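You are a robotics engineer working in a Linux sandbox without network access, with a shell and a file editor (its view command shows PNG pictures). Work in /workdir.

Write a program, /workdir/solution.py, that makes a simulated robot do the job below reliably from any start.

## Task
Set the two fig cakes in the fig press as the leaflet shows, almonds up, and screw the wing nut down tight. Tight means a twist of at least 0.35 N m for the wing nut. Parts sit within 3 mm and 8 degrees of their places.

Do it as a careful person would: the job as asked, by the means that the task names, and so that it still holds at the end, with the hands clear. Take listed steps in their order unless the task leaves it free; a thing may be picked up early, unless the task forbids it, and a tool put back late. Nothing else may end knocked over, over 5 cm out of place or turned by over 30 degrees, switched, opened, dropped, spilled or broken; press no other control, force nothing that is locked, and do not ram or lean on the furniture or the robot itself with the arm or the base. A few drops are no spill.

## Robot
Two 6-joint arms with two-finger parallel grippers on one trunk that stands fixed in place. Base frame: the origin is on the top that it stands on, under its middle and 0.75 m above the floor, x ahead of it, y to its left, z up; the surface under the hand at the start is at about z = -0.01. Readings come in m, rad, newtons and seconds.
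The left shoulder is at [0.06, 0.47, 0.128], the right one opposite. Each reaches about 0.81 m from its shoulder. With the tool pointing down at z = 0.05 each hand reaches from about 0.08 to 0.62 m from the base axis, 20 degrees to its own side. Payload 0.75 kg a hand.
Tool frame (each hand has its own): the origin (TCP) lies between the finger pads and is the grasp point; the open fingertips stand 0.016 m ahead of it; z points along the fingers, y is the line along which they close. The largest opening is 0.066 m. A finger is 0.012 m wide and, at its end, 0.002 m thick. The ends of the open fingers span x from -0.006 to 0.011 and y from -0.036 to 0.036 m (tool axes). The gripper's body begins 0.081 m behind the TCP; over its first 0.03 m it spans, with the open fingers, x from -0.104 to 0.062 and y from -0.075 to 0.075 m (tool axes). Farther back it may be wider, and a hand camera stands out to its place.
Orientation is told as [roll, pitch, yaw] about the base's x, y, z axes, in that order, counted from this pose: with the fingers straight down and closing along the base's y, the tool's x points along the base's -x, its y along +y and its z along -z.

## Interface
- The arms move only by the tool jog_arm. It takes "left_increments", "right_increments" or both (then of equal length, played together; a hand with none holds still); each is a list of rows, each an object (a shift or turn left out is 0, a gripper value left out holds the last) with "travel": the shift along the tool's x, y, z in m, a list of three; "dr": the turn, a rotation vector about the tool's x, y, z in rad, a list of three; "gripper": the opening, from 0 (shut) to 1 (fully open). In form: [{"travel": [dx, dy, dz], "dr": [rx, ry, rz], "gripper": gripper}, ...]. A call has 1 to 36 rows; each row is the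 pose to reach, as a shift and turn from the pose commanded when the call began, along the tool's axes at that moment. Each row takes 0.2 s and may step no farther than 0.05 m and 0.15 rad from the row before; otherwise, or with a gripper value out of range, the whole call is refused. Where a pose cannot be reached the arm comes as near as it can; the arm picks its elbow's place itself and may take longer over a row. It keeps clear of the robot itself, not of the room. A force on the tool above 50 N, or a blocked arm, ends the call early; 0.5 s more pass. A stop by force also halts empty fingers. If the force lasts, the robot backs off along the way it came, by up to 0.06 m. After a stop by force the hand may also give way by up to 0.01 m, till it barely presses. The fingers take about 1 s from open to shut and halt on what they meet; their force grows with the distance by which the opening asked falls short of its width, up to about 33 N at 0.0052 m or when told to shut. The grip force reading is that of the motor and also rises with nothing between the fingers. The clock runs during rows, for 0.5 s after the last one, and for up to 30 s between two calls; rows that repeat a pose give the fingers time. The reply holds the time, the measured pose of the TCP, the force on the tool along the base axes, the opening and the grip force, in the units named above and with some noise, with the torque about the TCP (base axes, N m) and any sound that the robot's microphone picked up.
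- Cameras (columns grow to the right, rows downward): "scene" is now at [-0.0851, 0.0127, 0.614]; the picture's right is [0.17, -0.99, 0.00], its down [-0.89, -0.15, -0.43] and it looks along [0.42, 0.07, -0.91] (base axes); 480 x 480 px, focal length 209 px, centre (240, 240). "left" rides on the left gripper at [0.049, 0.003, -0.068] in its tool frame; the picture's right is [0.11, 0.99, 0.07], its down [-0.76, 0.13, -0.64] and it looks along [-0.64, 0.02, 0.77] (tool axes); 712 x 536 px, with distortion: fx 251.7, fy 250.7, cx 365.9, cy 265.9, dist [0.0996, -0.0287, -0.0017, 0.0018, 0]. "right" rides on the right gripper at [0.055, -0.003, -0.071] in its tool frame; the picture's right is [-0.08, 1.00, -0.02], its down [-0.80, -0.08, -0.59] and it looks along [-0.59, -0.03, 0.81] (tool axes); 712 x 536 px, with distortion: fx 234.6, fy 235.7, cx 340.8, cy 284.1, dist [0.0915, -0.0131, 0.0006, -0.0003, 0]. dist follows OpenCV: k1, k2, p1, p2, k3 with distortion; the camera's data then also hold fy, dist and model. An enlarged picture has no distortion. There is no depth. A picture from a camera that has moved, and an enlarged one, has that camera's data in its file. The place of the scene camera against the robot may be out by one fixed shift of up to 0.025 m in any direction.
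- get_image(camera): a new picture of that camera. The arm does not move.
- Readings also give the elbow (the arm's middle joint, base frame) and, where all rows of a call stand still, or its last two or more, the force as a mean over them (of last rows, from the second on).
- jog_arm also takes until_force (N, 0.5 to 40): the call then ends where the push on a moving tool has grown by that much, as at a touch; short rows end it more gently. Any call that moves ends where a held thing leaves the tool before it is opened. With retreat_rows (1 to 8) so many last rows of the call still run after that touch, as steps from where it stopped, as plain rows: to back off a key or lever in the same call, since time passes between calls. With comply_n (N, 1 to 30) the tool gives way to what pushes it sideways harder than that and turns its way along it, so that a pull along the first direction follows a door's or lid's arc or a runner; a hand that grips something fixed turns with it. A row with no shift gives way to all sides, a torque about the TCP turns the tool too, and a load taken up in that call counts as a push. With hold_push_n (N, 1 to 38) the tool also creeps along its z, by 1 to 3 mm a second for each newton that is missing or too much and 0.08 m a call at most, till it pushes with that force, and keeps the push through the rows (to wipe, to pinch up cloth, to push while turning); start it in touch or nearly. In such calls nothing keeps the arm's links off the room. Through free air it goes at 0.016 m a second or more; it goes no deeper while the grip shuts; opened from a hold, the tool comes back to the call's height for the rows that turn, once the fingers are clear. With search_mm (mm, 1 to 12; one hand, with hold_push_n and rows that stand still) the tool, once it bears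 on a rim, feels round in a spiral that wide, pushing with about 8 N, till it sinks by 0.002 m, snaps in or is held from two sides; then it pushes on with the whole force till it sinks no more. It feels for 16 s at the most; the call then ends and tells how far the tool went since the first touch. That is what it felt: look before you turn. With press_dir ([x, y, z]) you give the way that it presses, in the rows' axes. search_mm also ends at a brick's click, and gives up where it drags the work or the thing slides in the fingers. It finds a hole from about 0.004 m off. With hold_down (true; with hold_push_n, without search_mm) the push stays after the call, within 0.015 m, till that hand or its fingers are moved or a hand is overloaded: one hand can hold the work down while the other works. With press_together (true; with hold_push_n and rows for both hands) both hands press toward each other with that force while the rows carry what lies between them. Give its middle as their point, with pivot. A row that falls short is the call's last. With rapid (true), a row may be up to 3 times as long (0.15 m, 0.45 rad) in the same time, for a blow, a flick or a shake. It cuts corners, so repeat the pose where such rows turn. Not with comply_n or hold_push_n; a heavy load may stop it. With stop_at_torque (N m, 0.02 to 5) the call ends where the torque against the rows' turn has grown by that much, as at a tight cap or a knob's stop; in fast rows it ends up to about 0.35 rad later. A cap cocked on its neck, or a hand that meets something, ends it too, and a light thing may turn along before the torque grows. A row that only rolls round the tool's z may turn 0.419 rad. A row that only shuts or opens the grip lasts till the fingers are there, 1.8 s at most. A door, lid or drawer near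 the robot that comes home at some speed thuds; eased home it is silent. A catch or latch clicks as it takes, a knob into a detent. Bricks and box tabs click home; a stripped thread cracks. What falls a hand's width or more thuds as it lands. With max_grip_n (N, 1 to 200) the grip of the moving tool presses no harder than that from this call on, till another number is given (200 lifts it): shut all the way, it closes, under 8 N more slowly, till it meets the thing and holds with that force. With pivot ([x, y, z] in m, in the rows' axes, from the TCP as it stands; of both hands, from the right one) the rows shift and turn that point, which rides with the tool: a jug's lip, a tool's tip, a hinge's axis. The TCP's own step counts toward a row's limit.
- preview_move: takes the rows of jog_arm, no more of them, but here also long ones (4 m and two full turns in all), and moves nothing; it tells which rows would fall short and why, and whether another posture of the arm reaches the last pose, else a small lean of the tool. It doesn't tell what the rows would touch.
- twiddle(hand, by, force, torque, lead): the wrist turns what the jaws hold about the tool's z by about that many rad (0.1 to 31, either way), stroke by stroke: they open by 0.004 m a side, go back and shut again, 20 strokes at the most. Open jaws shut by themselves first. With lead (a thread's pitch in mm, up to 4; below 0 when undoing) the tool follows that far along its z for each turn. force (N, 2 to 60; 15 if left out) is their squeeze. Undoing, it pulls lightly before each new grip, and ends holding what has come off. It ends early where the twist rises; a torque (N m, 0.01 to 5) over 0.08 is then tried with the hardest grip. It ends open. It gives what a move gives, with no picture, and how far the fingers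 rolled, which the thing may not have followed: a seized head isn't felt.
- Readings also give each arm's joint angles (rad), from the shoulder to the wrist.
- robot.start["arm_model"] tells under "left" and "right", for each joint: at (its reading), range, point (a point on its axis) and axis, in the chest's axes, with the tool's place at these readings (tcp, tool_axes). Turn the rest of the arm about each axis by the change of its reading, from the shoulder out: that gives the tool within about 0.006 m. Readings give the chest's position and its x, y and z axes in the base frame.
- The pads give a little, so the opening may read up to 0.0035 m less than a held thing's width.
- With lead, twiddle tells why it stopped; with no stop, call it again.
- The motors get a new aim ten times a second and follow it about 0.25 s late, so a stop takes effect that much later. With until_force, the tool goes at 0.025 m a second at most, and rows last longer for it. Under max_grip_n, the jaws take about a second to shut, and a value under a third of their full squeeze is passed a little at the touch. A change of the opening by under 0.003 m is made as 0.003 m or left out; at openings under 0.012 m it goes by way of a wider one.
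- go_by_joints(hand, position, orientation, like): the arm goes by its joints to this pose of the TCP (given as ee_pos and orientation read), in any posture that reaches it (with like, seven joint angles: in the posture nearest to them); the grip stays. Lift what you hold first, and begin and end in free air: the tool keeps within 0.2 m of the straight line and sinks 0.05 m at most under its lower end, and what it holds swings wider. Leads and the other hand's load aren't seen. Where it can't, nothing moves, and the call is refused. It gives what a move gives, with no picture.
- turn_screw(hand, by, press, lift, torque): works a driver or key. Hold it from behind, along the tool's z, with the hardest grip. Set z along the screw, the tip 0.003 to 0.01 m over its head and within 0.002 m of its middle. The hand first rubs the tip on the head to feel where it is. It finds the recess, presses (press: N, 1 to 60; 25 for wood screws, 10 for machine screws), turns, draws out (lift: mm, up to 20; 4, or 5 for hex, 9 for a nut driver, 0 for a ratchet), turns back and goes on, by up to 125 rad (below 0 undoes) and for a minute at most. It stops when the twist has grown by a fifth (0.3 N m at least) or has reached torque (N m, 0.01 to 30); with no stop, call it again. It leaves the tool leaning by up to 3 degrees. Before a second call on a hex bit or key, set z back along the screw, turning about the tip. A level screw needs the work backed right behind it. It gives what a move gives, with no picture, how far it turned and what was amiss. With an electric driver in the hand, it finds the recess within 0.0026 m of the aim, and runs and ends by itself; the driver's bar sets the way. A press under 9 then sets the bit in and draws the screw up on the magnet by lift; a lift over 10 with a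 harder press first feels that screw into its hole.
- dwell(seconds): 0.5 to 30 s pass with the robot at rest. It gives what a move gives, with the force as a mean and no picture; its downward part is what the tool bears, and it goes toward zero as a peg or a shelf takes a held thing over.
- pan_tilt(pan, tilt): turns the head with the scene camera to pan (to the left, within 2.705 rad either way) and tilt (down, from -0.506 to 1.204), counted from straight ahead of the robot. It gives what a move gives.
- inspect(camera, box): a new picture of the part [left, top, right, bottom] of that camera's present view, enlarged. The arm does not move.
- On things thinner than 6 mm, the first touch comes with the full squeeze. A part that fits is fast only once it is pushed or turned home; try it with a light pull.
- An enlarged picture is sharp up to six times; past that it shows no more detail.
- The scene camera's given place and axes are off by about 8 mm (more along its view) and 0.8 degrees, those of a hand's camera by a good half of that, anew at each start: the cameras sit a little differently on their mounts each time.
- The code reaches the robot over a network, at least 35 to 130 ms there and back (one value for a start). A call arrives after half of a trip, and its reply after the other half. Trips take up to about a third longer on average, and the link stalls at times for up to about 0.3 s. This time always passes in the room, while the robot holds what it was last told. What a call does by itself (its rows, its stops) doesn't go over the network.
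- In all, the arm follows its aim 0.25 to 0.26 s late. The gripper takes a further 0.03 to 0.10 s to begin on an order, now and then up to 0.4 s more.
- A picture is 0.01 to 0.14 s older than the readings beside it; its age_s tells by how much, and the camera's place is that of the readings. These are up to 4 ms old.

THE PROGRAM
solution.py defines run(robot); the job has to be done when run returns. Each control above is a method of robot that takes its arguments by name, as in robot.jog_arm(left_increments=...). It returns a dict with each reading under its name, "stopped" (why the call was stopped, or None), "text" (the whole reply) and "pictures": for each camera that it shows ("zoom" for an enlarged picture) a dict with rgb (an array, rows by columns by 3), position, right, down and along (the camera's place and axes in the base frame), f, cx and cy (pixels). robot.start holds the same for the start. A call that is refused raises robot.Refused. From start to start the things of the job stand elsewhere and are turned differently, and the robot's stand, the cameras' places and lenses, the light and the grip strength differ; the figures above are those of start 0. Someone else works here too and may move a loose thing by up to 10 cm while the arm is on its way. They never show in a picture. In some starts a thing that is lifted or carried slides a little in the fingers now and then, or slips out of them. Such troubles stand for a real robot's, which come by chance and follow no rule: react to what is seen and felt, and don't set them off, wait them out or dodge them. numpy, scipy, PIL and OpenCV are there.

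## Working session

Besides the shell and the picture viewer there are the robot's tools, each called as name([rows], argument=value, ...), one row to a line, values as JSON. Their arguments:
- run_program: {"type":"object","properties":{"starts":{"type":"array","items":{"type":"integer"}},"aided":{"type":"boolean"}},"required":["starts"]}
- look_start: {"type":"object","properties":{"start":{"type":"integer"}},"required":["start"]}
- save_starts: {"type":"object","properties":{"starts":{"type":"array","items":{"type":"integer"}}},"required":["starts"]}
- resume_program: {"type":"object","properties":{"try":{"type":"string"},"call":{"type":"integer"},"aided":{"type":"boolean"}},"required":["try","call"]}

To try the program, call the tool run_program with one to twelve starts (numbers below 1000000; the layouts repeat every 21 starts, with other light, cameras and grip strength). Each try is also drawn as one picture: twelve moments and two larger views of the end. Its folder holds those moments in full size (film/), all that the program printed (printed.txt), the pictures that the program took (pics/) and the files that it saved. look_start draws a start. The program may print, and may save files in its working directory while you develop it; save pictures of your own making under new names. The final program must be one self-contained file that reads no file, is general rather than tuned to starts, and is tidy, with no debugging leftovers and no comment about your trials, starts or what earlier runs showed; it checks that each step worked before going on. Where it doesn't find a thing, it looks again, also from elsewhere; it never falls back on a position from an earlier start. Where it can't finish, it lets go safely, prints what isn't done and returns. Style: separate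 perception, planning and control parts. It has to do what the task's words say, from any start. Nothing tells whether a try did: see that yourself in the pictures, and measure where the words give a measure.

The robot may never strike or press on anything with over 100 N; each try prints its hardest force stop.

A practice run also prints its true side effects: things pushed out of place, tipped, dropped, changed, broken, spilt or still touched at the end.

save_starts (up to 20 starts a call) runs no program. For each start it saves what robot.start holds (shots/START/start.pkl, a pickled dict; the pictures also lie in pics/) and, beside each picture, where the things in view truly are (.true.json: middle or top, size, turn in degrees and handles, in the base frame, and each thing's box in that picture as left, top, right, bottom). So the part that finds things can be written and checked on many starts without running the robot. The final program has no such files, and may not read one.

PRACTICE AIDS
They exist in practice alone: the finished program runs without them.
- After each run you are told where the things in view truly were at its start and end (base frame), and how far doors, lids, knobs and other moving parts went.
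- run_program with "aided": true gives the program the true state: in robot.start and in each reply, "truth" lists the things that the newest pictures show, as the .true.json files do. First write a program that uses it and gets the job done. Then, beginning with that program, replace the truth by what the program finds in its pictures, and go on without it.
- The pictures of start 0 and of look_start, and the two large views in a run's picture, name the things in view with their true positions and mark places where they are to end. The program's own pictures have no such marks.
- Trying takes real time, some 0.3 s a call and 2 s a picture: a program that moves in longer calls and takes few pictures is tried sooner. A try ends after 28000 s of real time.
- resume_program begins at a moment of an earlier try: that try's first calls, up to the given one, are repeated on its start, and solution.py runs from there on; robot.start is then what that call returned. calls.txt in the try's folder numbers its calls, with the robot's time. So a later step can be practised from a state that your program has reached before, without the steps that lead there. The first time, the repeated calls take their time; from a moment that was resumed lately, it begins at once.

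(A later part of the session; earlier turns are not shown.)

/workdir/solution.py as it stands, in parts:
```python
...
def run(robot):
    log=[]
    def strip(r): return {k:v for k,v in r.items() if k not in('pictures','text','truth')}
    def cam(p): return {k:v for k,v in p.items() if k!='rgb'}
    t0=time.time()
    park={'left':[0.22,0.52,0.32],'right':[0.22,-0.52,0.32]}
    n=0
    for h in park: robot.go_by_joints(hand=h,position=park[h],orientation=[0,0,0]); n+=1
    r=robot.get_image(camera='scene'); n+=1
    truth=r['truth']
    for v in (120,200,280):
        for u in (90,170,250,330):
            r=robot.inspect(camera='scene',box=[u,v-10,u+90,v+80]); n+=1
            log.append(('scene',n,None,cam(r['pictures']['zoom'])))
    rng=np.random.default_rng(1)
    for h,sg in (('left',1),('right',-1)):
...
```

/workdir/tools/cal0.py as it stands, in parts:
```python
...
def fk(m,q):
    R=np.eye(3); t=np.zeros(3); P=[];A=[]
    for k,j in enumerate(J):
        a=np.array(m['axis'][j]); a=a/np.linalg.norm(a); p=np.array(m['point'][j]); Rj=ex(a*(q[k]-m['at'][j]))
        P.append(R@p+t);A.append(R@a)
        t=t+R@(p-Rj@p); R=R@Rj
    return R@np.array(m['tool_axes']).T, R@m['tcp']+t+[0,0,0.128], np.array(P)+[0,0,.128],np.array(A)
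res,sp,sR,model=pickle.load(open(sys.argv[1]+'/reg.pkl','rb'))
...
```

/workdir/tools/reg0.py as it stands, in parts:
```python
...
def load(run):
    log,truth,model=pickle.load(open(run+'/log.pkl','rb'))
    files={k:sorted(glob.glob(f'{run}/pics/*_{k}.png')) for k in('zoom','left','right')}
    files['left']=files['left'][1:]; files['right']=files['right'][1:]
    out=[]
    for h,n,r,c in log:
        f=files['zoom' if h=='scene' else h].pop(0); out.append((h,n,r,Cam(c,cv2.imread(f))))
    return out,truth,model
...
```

```bash
mkdir -p /workdir/src /workdir/exp && cd /workdir && cat > src/00_geometry.py <<'E'
"""Assembles the fig press: moulds, cakes, followers, bar, spring, washer and wing nut.

The file has five parts: geometry, perception, planning, control and the job itself.
Lengths are in m, angles in rad; a pose is a 4 x 4 matrix in the base frame.
"""
import itertools
from dataclasses import dataclass, field, replace

import cv2
import numpy as np
from scipy.optimize import least_squares
from scipy.spatial import ConvexHull
from scipy.spatial.transform import Rotation

MM = 0.001
DEG = np.pi / 180
HANDS = ("left", "right")
UP = np.array([0.0, 0.0, 1.0])
TOOL_DOWN = np.diag([-1.0, 1.0, -1.0])


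class Trouble(Exception):
    """A step did not work out; it may be tried again after a new look."""


# ======================================================================================
# Geometry
# ======================================================================================

def unit(v):
    return v / (np.linalg.norm(v, axis=-1, keepdims=True) + 1e-12)


def wrap(angle, period=2 * np.pi):
    return (angle + period / 2) % period - period / 2


def about(axis, angle):
    """Rotation matrices about coordinate axis 0, 1 or 2."""
    angle = np.asarray(angle, float)
    i, j = (axis + 1) % 3, (axis + 2) % 3
    out = np.zeros(angle.shape + (3, 3))
    out[..., axis, axis] = 1
    out[..., i, i] = out[..., j, j] = np.cos(angle)
    out[..., j, i] = np.sin(angle)
    out[..., i, j] = -np.sin(angle)
    return out


def turn(vector):
    return cv2.Rodrigues(np.asarray(vector, float))[0]


def turn_vector(matrix):
    return Rotation.from_matrix(matrix).as_rotvec()


def turn_onto(a, b):
    """The least rotation that takes direction a to direction b."""
    axis = np.cross(a, b)
    return turn(unit(axis) * np.arctan2(np.linalg.norm(axis), np.dot(a, b)))


def pose(position=(0, 0, 0), rotation=np.eye(3)):
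    position, rotation = np.asarray(position, float), np.asarray(rotation, float)
    out = np.zeros(np.broadcast_shapes(position.shape[:-1], rotation.shape[:-2]) + (4, 4))
    out[..., :3, :3], out[..., :3, 3], out[..., 3, 3] = rotation, position, 1
    return out


def inverse(frame):
    back = np.swapaxes(frame[..., :3, :3], -1, -2)
    return pose(-(back @ frame[..., :3, 3:])[..., 0], back)


def carry(frame, points):
    """Points given in a frame (or in each of several), told in that frame's parent."""
    return points @ np.swapaxes(frame[..., :3, :3], -1, -2) + (
        frame[:3, 3] if frame.ndim == 2 else frame[..., None, :3, 3])


def shifted(frame, vector):
    return pose(vector) @ frame


def raised(frame, height):
    return shifted(frame, np.multiply.outer(height, UP))


def yaw_of(frame):
    return np.arctan2(frame[1, 0], frame[0, 0])


def tilt_of(frame):
    return np.arccos(np.clip(frame[2, 2], -1, 1))


class Kinematics:
    """One arm. Its angles: waist, shoulder, elbow, forearm roll, wrist pitch, wrist roll."""

    FLANGE = np.array([[0.0, 0, 1], [0, 1, 0], [-1, 0, 0]])

    def __init__(self, model, chest):
        real = [i for i, axis in enumerate(model["axis"]) if np.any(axis)]
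        points = np.array(model["point"])[real] + chest
        tool = pose(np.add(model["tcp"], chest), np.transpose(model["tool_axes"]))
        self.shoulder = points[1]
        self.upper = np.linalg.norm(points[2] - points[1])
        self.fore = np.linalg.norm(points[4] - points[2])
        self.hand = np.linalg.norm(tool[:3, 3] - points[4])
        angles = self.solve(tool)
        nudged = self.tool(angles + 0.1 * np.eye(6))[:, :3, :3]
        axes = turn_vector(nudged @ tool[:3, :3].T)
        sign = np.sign(np.sum(axes * np.array(model["axis"])[real], axis=1))
        spans = np.array(model["range"])[real] - np.array(model["at"])[real, None]
        self.limits = np.sort(angles[:, None] + sign[:, None] * spans, axis=1)

    def elbow(self, q):
        return self.shoulder + self.upper * (about(2, q[..., 0]) @ about(1, q[..., 1]))[..., 2]

    def tool(self, q):
        forearm = about(2, q[..., 0]) @ about(1, q[..., 1] + q[..., 2] - np.pi / 2)
        hand = forearm @ about(0, q[..., 3]) @ about(1, q[..., 4]) @ about(0, q[..., 5])
        position = self.elbow(q) + self.fore * forearm[..., 0] + self.hand * hand[..., 0]
        return pose(position, hand @ self.FLANGE)

    def solve(self, tool):
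        """Angles for tool poses, with the elbow up; NaN where a pose is too far."""
        wrist = tool[..., :3, 3] - self.hand * tool[..., :3, 2] - self.shoulder
        waist = np.arctan2(wrist[..., 1], wrist[..., 0])
        out, high = np.hypot(wrist[..., 0], wrist[..., 1]), wrist[..., 2]
        cos = (out ** 2 + high ** 2 - self.upper ** 2 - self.fore ** 2) / (2 * self.upper * self.fore)
        elbow = np.arccos(np.where(np.abs(cos) < 1, cos, np.nan))
        shoulder = np.arctan2(out, high) - np.arctan2(
            self.fore * np.sin(elbow), self.upper + self.fore * cos)
        forearm = about(2, waist) @ about(1, shoulder + elbow - np.pi / 2)
        m = np.swapaxes(forearm, -1, -2) @ tool[..., :3, :3] @ self.FLANGE.T
        return np.stack([waist, shoulder, elbow, np.arctan2(m[..., 1, 0], -m[..., 2, 0]),
                         np.arctan2(np.hypot(m[..., 1, 0], m[..., 2, 0]), m[..., 0, 0]),
                         np.arctan2(m[..., 0, 1], m[..., 0, 2])], axis=-1)

    def spare(self, q):
        """How far the angles are from their nearest limit; below 0 where out of reach."""
        room = np.minimum(q - self.limits[:, 0], self.limits[:, 1] - q).min(axis=-1)
        return np.nan_to_num(room, nan=-1.0)


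E
cat > src/20_views.py <<'E'
# ======================================================================================
# Perception: pictures and self-calibration
# ======================================================================================

class View:
    """A picture with its lens and its camera's pose (x right, y down, z along the view)."""

    def __init__(self, picture, frame=None):
        self.rgb = np.ascontiguousarray(picture["rgb"], dtype=np.uint8)
        self.size = np.array(self.rgb.shape[1::-1])
        self.focal = np.array([picture["f"], picture.get("fy", picture["f"])])
        self.centre = np.array([picture["cx"], picture["cy"]]) - 0.5
        self.dist = np.array(picture.get("dist", np.zeros(5)), float)
        left, _, right = np.linalg.svd(np.stack([picture[k] for k in ("right", "down", "along")], 1))
        self.told = pose(picture["position"], left @ right)
        self.frame = self.told if frame is None else frame

    @property
    def eye(self):
        return self.frame[:3, 3]

    def project(self, points):
        """Pixels of points, and whether they lie in the picture."""
        local = (points - self.eye) @ self.frame[:3, :3]
        flat = local[..., :2] / np.maximum(local[..., 2:], 1e-3)
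        seen = local[..., 2] > 0.01
        if self.dist.any():
            x, y = flat[..., 0], flat[..., 1]
            k1, k2, p1, p2 = self.dist[:4]
            rr = np.minimum(x * x + y * y, 2.6)
            seen &= rr < 2.6
            gain = 1 + rr * (k1 + k2 * rr)
            flat = np.stack([x * gain + 2 * p1 * x * y + p2 * (rr + 2 * x * x),
                             y * gain + 2 * p2 * x * y + p1 * (rr + 2 * y * y)], axis=-1)
        pixels = self.centre + self.focal * flat
        return pixels, seen & np.all((pixels > 1) & (pixels < self.size - 2), axis=-1)

    def sample(self, points):
        """Colours at a grid of points, and where they are in the picture."""
        pixels, seen = self.project(points)
        return cv2.remap(self.rgb, pixels.astype(np.float32), None, cv2.INTER_LINEAR), seen


def meet_level(frame, rays, height):
    """Where rays, given in a camera's frame, meet a level plane."""
    rays = rays @ frame[:3, :3].T
    return frame[:3, 3] + rays * (height - frame[2, 3]) / rays[..., 2:]


def blur(image, sigma):
    return cv2.GaussianBlur(image, (0, 0), sigma)


class TopView:
    """Pictures laid out on a level plane, one cell to the mm; rows run along x."""

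    CORNER = np.array([-0.2, -0.65])
    SHAPE = (1000, 1400)

    def __init__(self, views, height):
        self.height, self.frame = height, views[0].frame
        grid = self.points(np.stack(np.indices(self.SHAPE), axis=-1))
        self.rgb = np.zeros(self.SHAPE + (3,), np.uint8)
        self.seen = np.zeros(self.SHAPE, bool)
        for view in views:
            rows, columns = 10 * np.array(np.nonzero(view.project(grid[::10, ::10])[1]))
            if len(rows):
                part = np.s_[max(rows.min() - 20, 0):rows.max() + 20,
                             max(columns.min() - 20, 0):columns.max() + 20]
                colours, seen = view.sample(grid[part])
                self.rgb[part][seen] = colours[seen]
                self.seen[part] |= seen

    def points(self, cells):
        level = np.full(cells.shape[:-1] + (1,), self.height)
        return np.concatenate([self.CORNER + MM * cells, level], axis=-1)

    def rays(self, cells):
        return carry(inverse(self.frame), self.points(cells))

    def grain(self, usable):
        """The fine pattern of the picture, evened out in brightness and contrast."""
        weight = usable.astype(np.float32)
        light = np.log(self.rgb.astype(np.float32) + 10).mean(axis=-1)

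        def mean(image, sigma):
            return blur(image * weight, sigma) / (blur(weight, sigma) + 1e-4)

        fine = mean(light, 0.9) - mean(light, 4)
        return weight * fine / np.sqrt(mean(fine * fine, 5) + 0.003 ** 2)


def match_patches(pattern, usable, reference, reach, half):
    """Finds patches of one pattern in another: their cells in both, and each match's sharpness."""
    margin = half + reach
    whole = cv2.blur(usable.astype(np.float32), (2 * half + 1,) * 2) > 0.9
    found = []
    for i, j in margin + 20 * np.argwhere(whole[margin:-margin:20, margin:-margin:20]):
        fit = cv2.matchTemplate(reference[i - margin:i + margin + 1, j - margin:j + margin + 1],
                                pattern[i - half:i + half + 1, j - half:j + half + 1],
                                cv2.TM_CCOEFF_NORMED)
        a, b = np.unravel_index(fit.argmax(), fit.shape)
        if fit[a, b] < 0.3 or min(a, b) == 0 or max(a, b) == 2 * reach:
            continue
        c = fit[a - 1:a + 2, b - 1:b + 2].astype(float)
        mixed = (c[0, 2] + c[2, 0] - c[0, 0] - c[2, 2]) / 4
        bend = np.array([[2 * c[1, 1] - c[0, 1] - c[2, 1], mixed],
                         [mixed, 2 * c[1, 1] - c[1, 0] - c[1, 2]]])
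        if np.linalg.eigvalsh(bend)[0] > 1e-3:
            peak = np.linalg.solve(bend, [(c[2, 1] - c[0, 1]) / 2, (c[1, 2] - c[1, 0]) / 2])
            found.append(((i, j), np.clip(peak, -1, 1) + (i + a - reach, j + b - reach),
                          np.linalg.cholesky(bend / 0.25).T))
    return [np.array(column, float) for column in zip(*found)]


class Calibration:
    """The joints' zero errors, the cameras' true mounts and the table's height.

    They are fitted so that the table's grain, as the hand cameras see it from several
    postures, falls on the grain that the scene camera sees.
    """

    SCENE_SPREAD = [15 * MM] * 3 + [0.7 * DEG] * 3 + [8 * MM]
    ARM_SPREAD = list(np.array([2, 0.6, 0.6, 4, 2, 2]) * DEG) + [4 * MM] * 3 + [0.3 * DEG] * 3
    USUAL_TABLE = -0.006

    def __init__(self, arms, scene_views):
        self.arms = arms
        self.spread = np.array(self.SCENE_SPREAD + 2 * self.ARM_SPREAD)
        self.errors = np.zeros(len(self.spread))
        self.top = TopView(scene_views, self.USUAL_TABLE)
        self.reference = self.top.grain(self.top.seen)
        self.told_mounts = {}
        self.shots = []
        self.matches = {}

    @property
    def table(self):
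        return self.USUAL_TABLE + self.errors[6]

    @property
    def scene_camera(self):
        return self.top.frame @ pose(self.errors[:3], turn(self.errors[3:6]))

    def _arm_errors(self, hand):
        return self.errors[7:].reshape(2, -1)[HANDS.index(hand)]

    def offsets(self, hand):
        """True joint angles less the read ones."""
        return self._arm_errors(hand)[:6]

    def mount(self, hand):
        """The hand camera's true pose in the tool's frame."""
        error = self._arm_errors(hand)[6:]
        return self.told_mounts[hand] @ pose(error[:3], turn(error[3:]))

    def hand_camera(self, hand, angles):
        return self.arms[hand].tool(angles + self.offsets(hand)) @ self.mount(hand)

    def add(self, hand, angles, view):
        """Takes in a hand camera's picture; tells whether the table was known again in it."""
        self.told_mounts.setdefault(hand, inverse(self.arms[hand].tool(angles)) @ view.told)
        self.shots.append((hand, angles, view))
        index = len(self.shots) - 1
        if self.matched(hand) >= 2:
            tries = [(20, 0), (60, 0)]
        else:
            tries = [(60, 0), (60, 5 * DEG), (60, -5 * DEG)]
        if any(self._match(index, reach, 26, 2.5, swing) for reach, swing in tries):
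            self._solve()
            if self._match(index, 6, 18, 1.2):
                self._solve()
        return index in self.matches

    def matched(self, hand):
        return sum(self.shots[index][0] == hand for index in self.matches)

    def polish(self):
        """Matches all pictures anew under the fitted errors, and fits these once more."""
        for index in range(len(self.shots)):
            self._match(index, 5, 18, 0.9)
        return self._solve()

    def _match(self, index, reach, half, tolerance, swing=0.0):
        hand, angles, view = self.shots[index]
        frame = self.hand_camera(hand, angles)
        view.frame = pose(frame[:3, 3], about(2, swing) @ frame[:3, :3])
        cells = np.stack(np.indices(np.array(TopView.SHAPE) // 4), axis=-1) * 4 + 1.5
        ground = meet_level(self.scene_camera, self.top.rays(cells), self.table)
        pixels, seen = view.project(ground)
        seen &= unit(view.eye - ground)[..., 2] > 0.55
        size = TopView.SHAPE[::-1]
        laid = TopView([], self.table) if False else replace_colours(self.top, cv2.remap(
            view.rgb, cv2.resize(pixels.astype(np.float32), size), None, cv2.INTER_LINEAR))
        seen = cv2.resize(seen.astype(np.float32), size) > 0.99
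        light = laid.rgb.max(axis=-1)
        usable = seen & (cv2.erode(light, np.ones((7, 7))) > 0.55 * np.percentile(light[seen], 80))
        self.matches.pop(index, None)
        found = match_patches(laid.grain(usable), usable, self.reference, reach, half)
        if not found or len(found[0]) < 25:
            return False
        own, known, sharpness = found
        agree = cv2.findHomography(own, known, cv2.RANSAC, tolerance, maxIters=5000)[1][:, 0] > 0
        if agree.sum() < max(25, 0.45 * len(own)):
            return False
        ground = meet_level(self.scene_camera, self.top.rays(own[agree]), self.table)
        self.matches[index] = (carry(inverse(view.frame), ground),
                               self.top.rays(known[agree]), sharpness[agree])
        return True

    def _misses(self, scaled):
        self.errors = scaled * self.spread
        scene, out = self.scene_camera, []
        for index, (own, known, sharpness) in self.matches.items():
            camera = self.hand_camera(*self.shots[index][:2])
            miss = meet_level(camera, own, self.table) - meet_level(scene, known, self.table)
            miss = np.einsum("nij,nj->ni", sharpness, miss[:, :2]).ravel() / (0.3 * MM)
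            out.append(0.3 * miss / (1 + miss * miss) ** 0.25)
        return np.concatenate(out + [scaled])

    def _solve(self):
        result = least_squares(self._misses, self.errors / self.spread, max_nfev=40, ftol=1e-5)
        self.errors = result.x * self.spread
        return result


def replace_colours(top, rgb):
    import copy
    out = copy.copy(top); out.rgb = rgb
    return out


E
cat > src/50_control.py <<'E'
# ======================================================================================
# Control
# ======================================================================================

class Arm:
    """Moves one arm to true poses, making up for its joints' zero errors, sag and friction.

    A joint comes to rest short of its aim by its sag plus, against the way it moved, its
    friction. Both are learnt from the readings as the arm goes.
    """

    OPENING = 0.066
    MOST_ROWS = 36

    def __init__(self, robot, hand):
        self.robot, self.hand = robot, hand
        self.kin = Kinematics(robot.start["arm_model"][hand], robot.start["chest position"])
        self.offsets = np.zeros(6)
        self.sag = np.zeros(6)
        self.friction = np.array([3.0, 6, 6, 2, 2, 2]) * 1e-3
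        self.last_way = np.zeros(6)
        self._read(robot.start)
        self.aim = self.read.copy()

    def _read(self, reply):
        self.reply = reply
        rotation = Rotation.from_euler("xyz", self.reading("orientation")).as_matrix() @ TOOL_DOWN
        self.read = self.kin.solve(pose(self.reading("ee_pos"), rotation))

    def reading(self, name):
        return np.array(self.reply[f"{self.hand}_{name}"])

    @property
    def angles(self):
        return self.read + self.offsets

    @property
    def tool(self):
        return self.kin.tool(self.angles)

    @property
    def width(self):
        return float(self.reading("grip_width"))

    def rows(self, aims):
        steps = inverse(self.kin.tool(self.aim)) @ self.kin.tool(aims)
        return [{"travel": step[:3, 3].tolist(), "dr": turn_vector(step[:3, :3]).tolist()}
                for step in steps]

    def _jog(self, rows, **options):
        self._read(self.robot.jog_arm(**{f"{self.hand}_increments": rows}, **options))
        return self.reply["stopped"]

    def jump(self, target):
        """Goes through free air by the robot's own planner; after that the aim is known exactly."""
        self.aim = self.kin.solve(target) - self.offsets + self.sag
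        told = self.kin.tool(self.aim)
        orientation = Rotation.from_matrix(told[:3, :3] @ TOOL_DOWN).as_euler("xyz")
        self._read(self.robot.go_by_joints(hand=self.hand, position=told[:3, 3].tolist(),
                                           orientation=orientation.tolist()))

    def follow(self, path, pace=0.03, **options):
        """Goes along a list of true joint angles, easing in and out; pace is the longest row."""
        path = np.vstack([self.angles, path]) - self.offsets
        tools = self.kin.tool(path)
        steps = inverse(tools[:-1]) @ tools[1:]
        effort = np.maximum(np.linalg.norm(steps[:, :3, 3], axis=1) / pace,
                            np.linalg.norm(turn_vector(steps[:, :3, :3]), axis=1) / 0.11)
        along = np.concatenate([[0], np.cumsum(effort + 1e-9)])
        calls = int(along[-1] // (self.MOST_ROWS - 5)) + 1
        for begin, end in itertools.pairwise(np.linspace(0, along[-1], calls + 1)):
            count = int(np.ceil(end - begin + min(2, end - begin)))
            speed = np.minimum(np.minimum(np.arange(count), np.arange(count)[::-1]) + 1, 3)
            marks = begin + (end - begin) * np.cumsum(speed) / speed.sum()
            self._play(np.stack([np.interp(marks, along, column) for column in path.T], 1), options)

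    def _play(self, wanted, options):
        before, way, turning_point, aims = self.read, np.zeros(6), self.read.copy(), []
        for angles in wanted:
            moves = np.abs(angles - turning_point) > 2e-4
            way = np.where(moves, np.sign(angles - turning_point), way)
            turning_point = np.where(moves, angles, turning_point)
            aims.append(angles + self.sag + way * self.friction)
        stopped = self._jog(self.rows(np.array(aims + aims[-1:])), **options)
        if stopped:
            self.aim = self.read + self.sag
            raise Trouble(f"the {self.hand} arm was stopped: {stopped}")
        self.aim = aims[-1]
        self._learn(before, wanted[-1], way)

    def _learn(self, before, wanted, way):
        short = np.clip(wanted - self.read, -0.02, 0.02) * np.abs(way)
        LOG.append((self.hand, before, wanted, self.aim, self.read, way, self.sag.copy(), self.friction.copy()))
        near = np.abs(wanted - before).max() < 0.3
        share = np.where(near & (way * self.last_way < 0), 0.5, 0.0)
        friction = np.clip(self.friction + share * way * short, 0, 0.03)
        self.sag += short - way * (friction - self.friction)
        self.friction = friction
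        self.last_way = np.where(way != 0, way, self.last_way)

    def slide(self, target, pace=0.015, **options):
        """Goes straight to a true pose."""
        step = inverse(self.tool) @ target
        shares = np.linspace(0, 1, 9)[1:, None]
        way = pose(shares * step[:3, 3], Rotation.from_rotvec(shares * turn_vector(step[:3, :3])).as_matrix())
        path = self.kin.solve(self.tool @ way)
        if self.kin.spare(path - self.offsets).min() < 0:
            raise Trouble(f"the {self.hand} arm does not reach")
        self.follow(path, pace, **options)

    def settle(self, target, within=0.3 * MM, tries=8):
        """Goes to a true pose in free air and corrects until the readings agree with it."""
        for _ in range(tries):
            self.slide(target)
            miss = inverse(self.tool) @ target
            if (np.linalg.norm(miss[:3, 3] * (1, 1, 0.5)) < within
                    and np.linalg.norm(turn_vector(miss[:3, :3])) < 20 * within):
                break
        return _ + 1


LOG = []
E
cat > exp/common.py <<'E'
import pickle, time
np.set_printoptions(precision=2, suppress=True, linewidth=200)
def down(p, yaw, lean=0.0, roll=0.0):
    return pose(p, about(2, yaw) @ about(0, roll) @ about(1, -lean) @ TOOL_DOWN)
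def park(arm, jump=False):
    s = np.sign(arm.kin.shoulder[1]); T = down([0.24, s*0.47, 0.32], 0)
    if jump: arm.jump(T)
    else: arm.follow(np.linspace(arm.angles, arm.kin.solve(T), 12)[1:], 0.04)
def goq(arm, T): arm.follow(np.linspace(arm.angles, arm.kin.solve(T), 12)[1:], 0.04)
SAVE = {}
def calibrate(robot):
    arms = {h: Arm(robot, h) for h in HANDS}
    for a in arms.values(): park(a, True)
    r = robot.get_image(camera='scene'); whole = View(r['pictures']['scene']); SAVE['truth'] = r.get('truth'); SAVE['whole'] = r['pictures']['scene']
    SAVE['start'] = {k: v for k, v in robot.start.items() if k != 'pictures'}
    px, _ = whole.project(np.array([[x, y, 0] for x, y in ((-0.12, -0.4), (-0.12, 0.4), (0.2,0.6),(0.2,-0.6),(0.72, -0.55), (0.72, 0.7))]))
    lo = np.maximum(px.min(0), 0); hi = np.minimum(px.max(0), 480); n = np.ceil((hi-lo-6)/94).astype(int)
    pics = []
    for v in np.linspace(lo[1], hi[1]-100, n[1]).astype(int):
        for u in np.linspace(lo[0], hi[0]-100, n[0]).astype(int):
            pics.append(robot.inspect(camera='scene', box=[int(u), int(v), int(u)+100, int(v)+100])['pictures']['zoom'])
    SAVE['tiles'] = pics; SAVE['shots'] = []
    t0 = time.process_time()
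    cal = Calibration({h: a.kin for h, a in arms.items()}, [View(p) for p in pics])
    for h, a in arms.items():
        s = np.sign(a.kin.shoulder[1])
        for az, rad, z, yaw, lean, roll in ((65,.3,.24,0,-20,0),(75,.46,.24,0,0,0),(55,.45,.24,70,-15,15),(75,.36,.24,150,0,0),(60,.22,.24,60,10,-15),
                                         (80,.25,.23,-40,20,15),(55,.34,.24,-90,-20,0),(70,.47,.24,-160,-20,0),(70,.54,.24,-60,5,-15)):
            az = -s*az*DEG; p = a.kin.shoulder*[1,1,0] + [rad*np.cos(az), rad*np.sin(az), z]
            T = down(p, az + s*yaw*DEG, lean*DEG, s*roll*DEG)
            if a.kin.spare(a.kin.solve(T)) < 0.1: print('skip', h, rad); continue
            goq(a, T); a.settle(T, 2*MM, 1)
            pic = robot.get_image(camera=h)['pictures'][h]
            SAVE['shots'].append((h, a.read, pic, a.width))
            ok = cal.add(h, a.read, View(pic))
            if not ok: print('no match', h, rad)
        park(a)
    res = cal.polish()
    print('cpu', time.process_time()-t0, 'matches', [len(m[0]) for m in cal.matches.values()], 'rms', res.fun.std()/0.3)
    print('table', cal.table*1000, 'scene', cal.errors[:3]*1000, cal.errors[3:6]/DEG)
    for h, a in arms.items():
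        a.offsets = cal.offsets(h); print(h, a.offsets/DEG, cal._arm_errors(h)[6:9]*1000, cal._arm_errors(h)[9:]/DEG)
    SAVE['errors'] = cal.errors; SAVE['table'] = cal.table; SAVE['scene'] = cal.scene_camera; SAVE['mount'] = {h: cal.mount(h) for h in HANDS}
    return arms, cal, whole
E
cat > exp/e1.py <<'E'
def run(robot):
    try:
        arms, cal, whole = calibrate(robot)
        rng = np.random.default_rng(0)
        for h, a in arms.items():
            s = np.sign(a.kin.shoulder[1])
            SAVE['f'+h] = [robot.get_image(camera=h)['pictures'][h], robot.inspect(camera=h, box=[178,134,534,402])['pictures']['zoom'], a.width]
            T = down([0.22, s*0.05, 0.24], -s*1.2); goq(a, T)
            for k in range(10):
                T2 = shifted(T, rng.normal(size=3)*(0.006 if k%2 else 0.001)); T = T2
                n = a.settle(T); print(h, n, (a.tool[:3,3]-T[:3,3])*1000, a.sag*1000, a.friction*1000)
            park(a)
    finally:
        SAVE['log'] = LOG
        pickle.dump(SAVE, open('save.pkl', 'wb'))
E
cat > build.sh <<'E'
#!/bin/bash
cd /workdir; cat src/*.py "$@" > solution.py; python3 -m py_compile solution.py
E
chmod +x build.sh; ./build.sh exp/common.py exp/e1.py; python3 --version; python3 - <<'E'
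import pickle
from solution import *
s=pickle.load(open('shots/0/start.pkl','rb'))
for h in HANDS:
    k=Kinematics(s['arm_model'][h],s['chest position']); print(k.shoulder,k.upper,k.fore,k.hand,k.limits.T)
    class R: start=s
    a=Arm(R,h); print(a.read, a.tool[:3,3]*1000)
E
```

```text
Python 3.13.15
[0.06 0.47 0.13] 0.30593005736605877 0.30004388012422445 0.19971394543196025 [[-3.05 -1.62 -0.16 -3.05 -1.83 -3.06]
 [ 3.05  1.42  2.91  3.05  2.2   3.05]]
[-0.49  0.18  1.25  0.    1.73 -0.49] [368.  307.8 272.5]
[ 0.06 -0.47  0.13] 0.3058620931073349 0.2999816327710748 0.19973204550096607 [[-3.05 -1.62 -0.16 -3.06 -1.83 -3.05]
 [ 3.05  1.42  2.91  3.05  2.2   3.06]]
[1.11 0.87 0.42 0.   1.87 1.11] [288.8  -5.  208.1]
```

run_program(starts=[8,9,10], aided=true)

```text
start 8: the program ran to its end; ended at 260 s after 221 calls; force stops 0; side effects: none; picture: runs/007_start8/film.png
truly, at the start (base frame, m): press base middle [0.217, 0.069, 0.072], turned -95.0 degrees; steel mould middle [0.101, 0.306, 0.016], turned -55.0 degrees; fig cake middle [0.164, -0.14, 0.016], turned 153.0 degrees; wooden follower middle [0.173, 0.332, 0.015], turned -91.0 degrees; steel mould middle [0.313, -0.149, 0.016], turned -77.0 degrees; fig cake middle [0.164, -0.231, 0.016], turned 48.0 degrees; wooden follower middle [0.3, -0.24, 0.015], turned -49.0 degrees; press bar middle [0.391, -0.117, 0.002], turned -102.0 degrees; press spring middle [0.319, 0.421, 0.015], turned 88.0 degrees; brass washer middle [0.325, 0.346, 0.014], turned 85.0 degrees; wing nut middle [0.355, 0.281, 0.013], turned 94.0 degrees; leaflet middle [0.517, 0.387, 0.129], turned -100.0 degrees; peg board middle [0.325, 0.346, 0.005], turned -81.0 degrees; fig board middle [0.153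, -0.185, -0.002], turned -87.0 degrees
truly, at the end (base frame, m): press base middle [0.217, 0.069, 0.072], turned -95.0 degrees; steel mould middle [0.101, 0.306, 0.016], turned -55.0 degrees; fig cake middle [0.164, -0.14, 0.016], turned 153.0 degrees; wooden follower middle [0.173, 0.332, 0.015], turned -91.0 degrees; steel mould middle [0.313, -0.149, 0.016], turned -77.0 degrees; fig cake middle [0.164, -0.231, 0.016], turned 48.0 degrees; wooden follower middle [0.3, -0.24, 0.015], turned -49.0 degrees; press bar middle [0.391, -0.117, 0.002], turned -102.0 degrees; press spring middle [0.319, 0.421, 0.015], turned 88.0 degrees; brass washer middle [0.325, 0.346, 0.014], turned 85.0 degrees; wing nut middle [0.355, 0.281, 0.013], turned 94.0 degrees; peg board middle [0.325, 0.346, 0.005], turned -81.0 degrees; leaflet middle [0.517, 0.387, 0.129], turned -100.0 degrees; fig board middle [0.153, -0.185, -0.002], turned -87.0 degrees
, 136, 154, 254, 354, 354, 178, 179, 114, 103, 251, 292] rms 0.49338990245983816
table -6.685333092735651 scene [ 1.34 20.65 -3.03] [ 0.45 -0.43 -0.53]
left [ 0.37 -0.22  0.38 -0.37  0.43  0.12] [-3.8  -0.87  1.37] [0.37 0.11 0.09]
right [-0.12 -0.14  0.17  1.06 -0.55  0.22] [ 3.51 -1.38 -5.18] [-0.27 -0.18 -0.13]
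left 8 [-0.38  0.66  0.11] [  0.96 -18.19 -10.16   0.24  -0.85  -3.75] [ 2.23 11.81  2.59  1.17  0.    5.94]
left 8 [-0.08  0.66 -0.83] [ -0.67 -14.61 -11.43   0.4    1.65  -0.45] [ 2.46 13.71  3.47  0.97  2.59  1.14]
left 8 [-0.89  0.31  0.76] [  2.75 -16.53 -10.07  -2.72   0.51   4.4 ] [ 2.37 12.71  2.69  1.27  1.54  1.19]
left 8 [ 1.55  1.35 -0.59] [  1.07 -11.89 -25.1   -3.03   4.91   1.1 ] [ 1.96 12.92  7.35  1.9   3.01  1.68]
left 8 [ 0.52 -1.34  1.06] [  0.83 -19.6   -6.6   -0.05  -0.58  -1.5 ] [ 1.58 11.81  4.46  0.47  1.71  0.4 ]
left 8 [-0.36  0.63  2.74] [  0.92 -12.99  -5.87  -2.07  -2.5   -0.24] [ 1.59 13.89  8.07  0.53  3.98  0.8 ]
left 8 [0.12 0.19 0.59] [  0.98 -14.38 -11.11  -1.3   -0.05   1.27] [ 3.04 13.77  6.92  2.47  0.63  1.09]
left 8 [-1.56  0.66 -0.18] [  2.16 -17.49 -12.27  -0.88  -4.19  -3.51] [ 3.73 15.65  9.89  1.91  5.86  1.44]
left 8 [ 0.91  0.48 -1.55] [  0.24 -19.25  -1.66   0.03   4.07   1.18] [ 1.83 12.61  1.24  0.56  3.44  1.22]
left 8 [-0.91  1.31  0.82] [  2.44 -13.24 -14.35  -1.22   3.98   2.81] [ 1.72 14.16  8.15  2.36  3.77  3.17]
right 8 [ 0.22  0.17 -4.2 ] [ -0.77 -21.83  -9.73   1.3    0.63   0.45] [ 2.09 12.82  7.71  1.    0.    1.48]
right 8 [-0.7   0.89  0.62] [ -0.26 -18.97  -5.59  -1.61  -2.1    1.26] [ 2.22 13.14  4.93  0.    1.32  1.32]
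right 5 [ 0.06 -0.18  0.31] [  2.24 -18.77 -12.41   0.34   1.91   1.54] [ 2.22 13.34  3.53  0.46  1.03  2.15]
right 8 [-0.24  0.32  0.33] [ -0.93 -19.62  -4.12  -0.81  -6.4    2.31] [ 0.62 14.35  1.14  0.33  2.27  1.69]
right 7 [ 0.22 -0.05  0.26] [ -1.19 -21.29  -2.68   0.45  -1.84  -0.94] [ 1.   11.16  1.08  0.    2.63  1.51]
right 8 [0.17 0.08 1.44] [  1.45 -21.28  -4.62  -2.04  -2.02   5.13] [ 1.7  11.22  2.12  0.81  2.63  2.89]
right 5 [-0.12 -0.23 -0.21] [  1.64 -20.41  -8.6   -1.15  -1.93   1.25] [ 2.56 11.64  3.29  1.02  0.    1.58]
right 8 [ 0.2  -0.14 -0.16] [ -0.2  -17.91  -6.73  -0.94  -3.1    1.66] [ 2.02 13.48  3.29  0.51  4.43  0.86]
right 4 [ 0.09 -0.04 -0.09] [  2.73 -15.66  -4.48  -2.2   -0.54   3.24] [ 2.93 13.16  3.95  0.35  1.46  2.02]
right 3 [-0.01  0.09  0.56] [  2.08 -20.03  -1.72   0.17  -0.08   4.26] [ 3.5  13.16  3.86  1.01  4.62  3.58]

start 9: the program ran to its end; ended at 273 s after 226 calls; force stops 0; side effects: none; picture: runs/007_start9/film.png
truly, at the start (base frame, m): press base middle [0.27, 0.064, 0.084], turned -103.0 degrees; steel mould middle [0.09, 0.328, 0.023], turned -64.0 degrees; fig cake middle [0.15, -0.287, 0.024], turned -132.0 degrees; wooden follower middle [0.341, -0.142, 0.022], turned -130.0 degrees; steel mould middle [0.272, 0.303, 0.023], turned -54.0 degrees; fig cake middle [0.22, -0.211, 0.024], turned 163.0 degrees; wooden follower middle [0.428, -0.201, 0.022], turned -25.0 degrees; press bar middle [0.467, -0.056, 0.008], turned -89.0 degrees; press spring middle [0.449, 0.233, 0.022], turned -59.0 degrees; brass washer middle [0.445, 0.315, 0.022], turned 66.0 degrees; wing nut middle [0.452, 0.368, 0.02], turned 158.0 degrees; peg board middle [0.445, 0.315, 0.011], turned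 82.0 degrees; fig board middle [0.185, -0.251, 0.004], turned 61.0 degrees; leaflet middle [0.666, 0.286, 0.128], turned -87.0 degrees
truly, at the end (base frame, m): press base middle [0.27, 0.064, 0.084], turned -103.0 degrees; steel mould middle [0.09, 0.328, 0.023], turned -64.0 degrees; fig cake middle [0.15, -0.287, 0.024], turned -132.0 degrees; wooden follower middle [0.341, -0.142, 0.022], turned -130.0 degrees; steel mould middle [0.272, 0.303, 0.023], turned -54.0 degrees; fig cake middle [0.22, -0.211, 0.024], turned 163.0 degrees; wooden follower middle [0.428, -0.201, 0.022], turned -25.0 degrees; press bar middle [0.467, -0.056, 0.008], turned -89.0 degrees; press spring middle [0.449, 0.233, 0.022], turned -59.0 degrees; wing nut middle [0.452, 0.368, 0.02], turned 158.0 degrees; fig board middle [0.185, -0.251, 0.004], turned 61.0 degrees; peg board middle [0.445, 0.315, 0.011], turned 82.0 degrees
ches [271, 231, 150, 113, 283, 285, 265, 151, 164, 170, 86, 278, 251] rms 0.5875930096076937
table -3.136374443507872 scene [ 15.46  -1.47 -21.8 ] [ 0.58  0.3  -0.34]
left [ 0.5   0.7  -0.11  0.11  0.77 -0.66] [-1.13  2.73  1.74] [-0.35  0.33  0.19]
right [ 2.2   0.66 -0.06 -5.73 -1.83 -3.84] [-0.11 -3.39 10.76] [ 0.18 -0.16 -0.25]
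left 8 [ 0.19 -0.32  2.15] [  0.4  -15.35 -15.29  -3.04   5.83   1.99] [ 0.38 10.72  4.52  1.64  1.51  1.44]
left 7 [-0.21 -0.2  -0.06] [ -1.59  -7.18 -18.92  -0.28   6.57  -0.02] [ 1.41 10.92  4.47  2.53  0.29  2.43]
left 8 [ 0.46  0.88 -0.34] [ -1.38 -15.6  -18.36  -0.23   7.76   1.27] [ 1.99 14.01  5.81  0.15  3.19  2.74]
left 6 [ 0.12 -0.06 -0.31] [ -0.25 -14.31 -17.85   1.64   8.74  -0.71] [ 2.7  12.8   4.74  1.68  2.08  1.05]
left 8 [0.55 0.34 1.65] [  1.55 -17.27 -14.78   0.82  -0.21  -3.85] [ 2.89 11.89  6.37  1.63  4.9   3.78]
left 8 [0.67 0.2  0.43] [ -0.05 -15.64  -7.62   1.48   0.08   0.26] [ 3.08 13.81  6.3   0.74  4.94  1.07]
left 8 [ 0.45 -0.05  0.97] [ -0.8  -24.22   1.02   2.29  -4.08  -1.89] [ 2.79 12.9   6.4   0.84  3.93  3.61]
left 8 [1.17 0.7  1.38] [ -3.87 -15.3  -14.47   1.87   2.55  -0.8 ] [ 2.65 11.87  4.45  0.92  2.51  4.3 ]
left 8 [ 1.58 -1.08  2.28] [ -2.26 -20.14 -10.96  -0.33   2.75   2.03] [ 2.72 12.89  1.33  0.92  2.28  2.66]
left 8 [0.24 0.41 0.89] [ -3.44 -19.61 -10.83  -0.79   3.66  -3.88] [ 1.51 14.6   5.85  0.76  4.68  3.63]
right 8 [ 1.94 -1.05 -0.26] [  0.24 -16.42 -13.    -1.38   3.58   0.64] [ 0.6  11.5   3.11  0.58  1.36  3.81]
right 8 [ 0.47  0.01 -1.11] [ -0.42 -16.93  -5.31   0.21  -2.8   -1.41] [ 1.8  12.47  5.34  1.79  0.08  0.23]
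right 8 [-0.02  1.83  2.88] [  0.96 -14.88 -12.74  -1.02   4.24   3.9 ] [ 1.43 11.88  4.6   3.19  1.53  3.61]
right 8 [-0.43  0.71  0.  ] [ -1.76 -20.73  -5.26   0.46  -0.5    2.02] [ 3.02 11.04  5.53  1.55  1.25  2.56]
right 8 [-0.49  0.05  0.47] [ -1.15 -14.62 -18.16   1.02   5.69   3.71] [ 3.34 11.65  6.59  0.57  0.    2.76]
right 8 [ 0.71 -0.09  2.57] [ -0.11 -15.09 -19.23   0.61   4.87   2.49] [ 1.5  10.24  1.24  3.17  0.    2.4 ]
right 8 [ 0.54 -2.08 -1.11] [  0.54  -9.5  -28.75  -1.55  11.54   2.56] [ 3.12 10.92  7.79  1.96  0.19  3.47]
right 8 [-0.14 -0.1   0.11] [  0.53 -15.28 -17.74   0.94   4.93  -2.92] [ 2.96 11.37  3.42  2.58  0.    4.37]
right 8 [-0.81 -1.18  0.76] [ -0.69 -19.56 -15.15  -1.42   5.82   3.2 ] [1.57 6.1  2.74 1.71 0.   3.69]
right 8 [-0.96 -0.04  0.22] [ -0.22 -13.29  -7.52  -5.13  -1.98   4.12] [3.47 7.1  5.05 3.27 1.58 3.2 ]

start 10: the program ran to its end; ended at 271 s after 221 calls; force stops 0; side effects: none; picture: runs/007_start10/film.png
truly, at the start (base frame, m): press base middle [0.139, 0.027, 0.082], turned -103.0 degrees; steel mould middle [0.18, 0.3, 0.018], turned -85.0 degrees; fig cake middle [0.311, 0.316, 0.018], turned -24.0 degrees; wooden follower middle [0.289, -0.062, 0.017], turned -146.0 degrees; steel mould middle [0.282, 0.077, 0.018], turned -108.0 degrees; fig cake middle [0.267, 0.234, 0.018], turned 103.0 degrees; wooden follower middle [0.297, -0.258, 0.017], turned -65.0 degrees; press bar middle [0.408, -0.131, 0.002], turned -100.0 degrees; press spring middle [0.094, -0.173, 0.017], turned -102.0 degrees; brass washer middle [0.052, -0.234, 0.017], turned 55.0 degrees; wing nut middle [0.021, -0.312, 0.015], turned -21.0 degrees; leaflet middle [0.469, 0.268, 0.128], turned -99.0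 degrees; fig board middle [0.29, 0.266, -0.002], turned -99.0 degrees; stoneware crock middle [0.477, -0.489, 0.07], turned -50.0 degrees; peg board middle [0.052, -0.234, 0.006], turned -113.0 degrees
truly, at the end (base frame, m): press base middle [0.139, 0.027, 0.082], turned -103.0 degrees; steel mould middle [0.18, 0.3, 0.018], turned -85.0 degrees; fig cake middle [0.311, 0.316, 0.018], turned -24.0 degrees; wooden follower middle [0.289, -0.062, 0.017], turned -146.0 degrees; steel mould middle [0.282, 0.077, 0.018], turned -108.0 degrees; fig cake middle [0.267, 0.234, 0.018], turned 103.0 degrees; wooden follower middle [0.297, -0.258, 0.017], turned -65.0 degrees; press bar middle [0.408, -0.131, 0.002], turned -100.0 degrees; press spring middle [0.094, -0.173, 0.017], turned -102.0 degrees; brass washer middle [0.052, -0.234, 0.017], turned 55.0 degrees; wing nut middle [0.021, -0.312, 0.015], turned -21.0 degrees; stoneware crock middle [0.477, -0.489, 0.07], turned -50.0 degrees; fig board middle [0.29, 0.266, -0.002], turned -99.0 degrees; leaflet middle [0.469, 0.268, 0.128], turned -99.0 degrees; peg board middle [0.052, -0.234, 0.006], turned -113.0 degrees
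51, 170, 78, 76, 150, 269, 239, 146, 178, 208, 77, 239, 227] rms 0.6363571936612218
table -8.186762467782314 scene [-3.38 -6.59  1.49] [0.6  0.49 0.15]
left [-1.55  0.79 -0.61  4.3  -2.14 -0.68] [-3.52  1.93  9.22] [-0.   -0.02 -0.01]
right [ 0.34  0.09 -0.25 -1.62 -1.69 -1.1 ] [-0.48 -3.02 -3.15] [ 0.36 -0.27 -0.24]
left 8 [-0.32  1.63 -0.43] [  0.18 -15.92  -8.94  -0.55   3.07  -4.21] [ 3.5  15.45  1.36  0.38  1.95  3.48]
left 8 [-0.13 -0.   -0.7 ] [  0.77 -16.85 -12.14   0.03  -0.59   4.96] [ 2.07 15.49  1.84  1.03  0.    3.51]
left 8 [-0.59  0.37 -0.29] [  1.99 -16.82 -12.8   -0.82  -2.03   1.07] [ 2.29 14.94 10.51  0.15  3.15  2.99]
left 8 [-0.52  2.51 -0.12] [  1.59 -24.56  -1.76  -2.22  -1.31  -1.58] [ 1.56 12.04  5.49  0.22  3.1   1.22]
left 5 [-0.07  0.17  0.31] [ -1.96 -20.21 -10.68  -3.52  -2.66  -1.46] [ 1.56 12.84  3.57  2.01  3.15  1.65]
left 8 [-0.42  0.4  -0.64] [ -2.02 -21.55  -4.56  -0.38  -2.35  -2.82] [ 1.28 13.2   4.65  0.    0.71  1.42]
left 8 [-0.04  0.88 -1.63] [ -1.87 -15.21 -16.48  -0.63   7.38  -3.01] [ 1.05 12.96  7.23  0.87  2.3   1.59]
left 7 [-0.09 -0.02 -0.01] [  0.52 -14.96  -6.33  -1.22   1.41   0.18] [ 1.89 14.27  5.52  0.99  1.54  3.22]
left 8 [0.13 0.7  1.35] [ -0.09 -18.69 -14.24  -3.77   2.66  -2.05] [ 1.41 14.06  5.52  1.85  1.01  3.06]
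left 8 [ 1.58 -0.23 -0.02] [ -1.76 -18.48  -6.02   1.2   -3.42  -0.25] [ 2.11 12.14  6.08  2.16  4.68  0.  ]
right 4 [-0.23 -0.03  0.17] [ -0.36 -20.56  -4.61  -1.72   0.7   -0.71] [ 0.78 10.07  7.37  2.32  2.42  4.42]
right 8 [ 0.83 -0.76  0.83] [  0.33 -17.28  -7.45   0.61  -2.25   1.76] [ 1.02 14.13  7.73  1.36  2.47  3.49]
right 8 [ 1.48  0.58 -1.13] [ -0.36 -12.89 -12.02   1.43   3.56   2.01] [ 0.89 12.82  6.69  0.63  2.95  0.9 ]
right 8 [-0.98 -1.6  -1.72] [ -2.43 -20.28 -12.07  -1.07  -1.24  -0.59] [ 1.01 13.46  3.63  0.71  3.77  1.63]
right 8 [0.57 1.21 1.15] [ -1.44 -20.68   0.59  -0.75  -2.87  -1.2 ] [ 1.39 11.27  4.96  0.02  3.82  0.54]
right 8 [ 0.13  0.81 -0.32] [  0.02 -18.55 -12.12   1.91  -0.79  -0.78] [ 2.02 11.65  2.99  0.6   4.83  0.75]
right 8 [0.43 0.28 0.13] [ -1.12 -17.09  -9.95   1.81  -0.69  -2.47] [ 2.47 14.24 11.02  1.72  7.86  3.67]
right 8 [ 1.11  1.28 -1.16] [ -0.28 -16.48 -11.25   3.05  -0.17  -0.07] [ 1.97 12.82  9.83  1.99  0.    3.75]
right 8 [ 0.41  0.5  -3.02] [  1.53 -15.87 -21.58  -1.     5.02   1.07] [ 1.73 14.8  10.46  1.19  0.    2.3 ]
right 8 [-0.24  0.13  0.59] [  0.58 -18.71  -6.2    0.67  -1.16  -2.35] [ 1.82 12.01  8.39  1.88  0.66  5.59]
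```

```bash
cd /workdir && head -c 600 runs/007_start10/printed.txt; python3 - <<'E'
import pickle,numpy as np
import matplotlib; matplotlib.use('Agg')
E
cat > tools/plot.py <<'E'
import cv2,numpy as np
COL=[(200,0,0),(0,0,220),(0,150,0),(0,150,200),(150,0,150),(0,0,0)]
def plot(series,w=1300,h=200,title='',xy=False,line=True):
    im=np.full((h,w,3),255,np.uint8)
    S=[(np.asarray(s[0]),np.asarray(s[1])) if xy else (np.arange(len(s)),np.asarray(s)) for s in series]
    x0=min(x.min() for x,y in S);x1=max(x.max() for x,y in S);y0=min(y.min() for x,y in S);y1=max(y.max() for x,y in S)
    for k,(x,y) in enumerate(S):
        p=np.stack([10+(x-x0)/(x1-x0+1e-12)*(w-20),h-10-(y-y0)/(y1-y0+1e-12)*(h-25)],1).astype(np.int32)
        if line: cv2.polylines(im,[p],False,COL[k%6],1,cv2.LINE_AA)
        for q in p: cv2.circle(im,tuple(int(a) for a in q),2,COL[k%6],-1)
    cv2.putText(im,f'{title} x {x0:.3g}..{x1:.3g} y {y0:.3g}..{y1:.3g}',(5,12),0,0.45,(0,0,0),1); im[-1]=0; im[:,-1]=0
    return im
E
python3 - <<'E'
import pickle,numpy as np,cv2
from tools.plot import plot
S=pickle.load(open('runs/007_start8/save.pkl','rb'))
L=[l for l in S['log'] if l[0]=='left'][-70:-10]
w=np.array([l[2] for l in L]);a=np.array([l[3] for l in L]);r=np.array([l[4] for l in L]);m=w.mean(0)
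cv2.imwrite('pics/a.png',np.vstack([plot([(w-m)[:,j]*1000,(a-a.mean(0))[:,j]*1000,(r-m)[:,j]*1000],h=170,title=f'j{j} blue wanted, red aim, green read') for j in range(6)]))
E
```

```text
skip left 0.45
skip left 0.54
skip right 0.45
skip right 0.54
cpu 13.634779245 matches [194, 151, 170, 78, 76, 150, 269, 239, 146, 178, 208, 77, 239, 227] rms 0.6363571936612218
table -8.186762467782314 scene [-3.38 -6.59  1.49] [0.6  0.49 0.15]
left [-1.55  0.79 -0.61  4.3  -2.14 -0.68] [-3.52  1.93  9.22] [-0.   -0.02 -0.01]
right [ 0.34  0.09 -0.25 -1.62 -1.69 -1.1 ] [-0.48 -3.02 -3.15] [ 0.36 -0.27 -0.24]
left 8 [-0.32  1.63 -0.43] [  0.18 -15.92  -8.94  -0.55   3.07  -4.21] [ 3.5  15.45  1.36  0.38  1.95  3.48]
left 8 [-0.13 -0.   -0.7 ] [  0.77 -16.85 -12.14   0.03  -0.59   4.96] [ 2.07 Traceback (most recent call last):
  File "<stdin>", line 2, in <module>
ModuleNotFoundError: No module named 'matplotlib'
```

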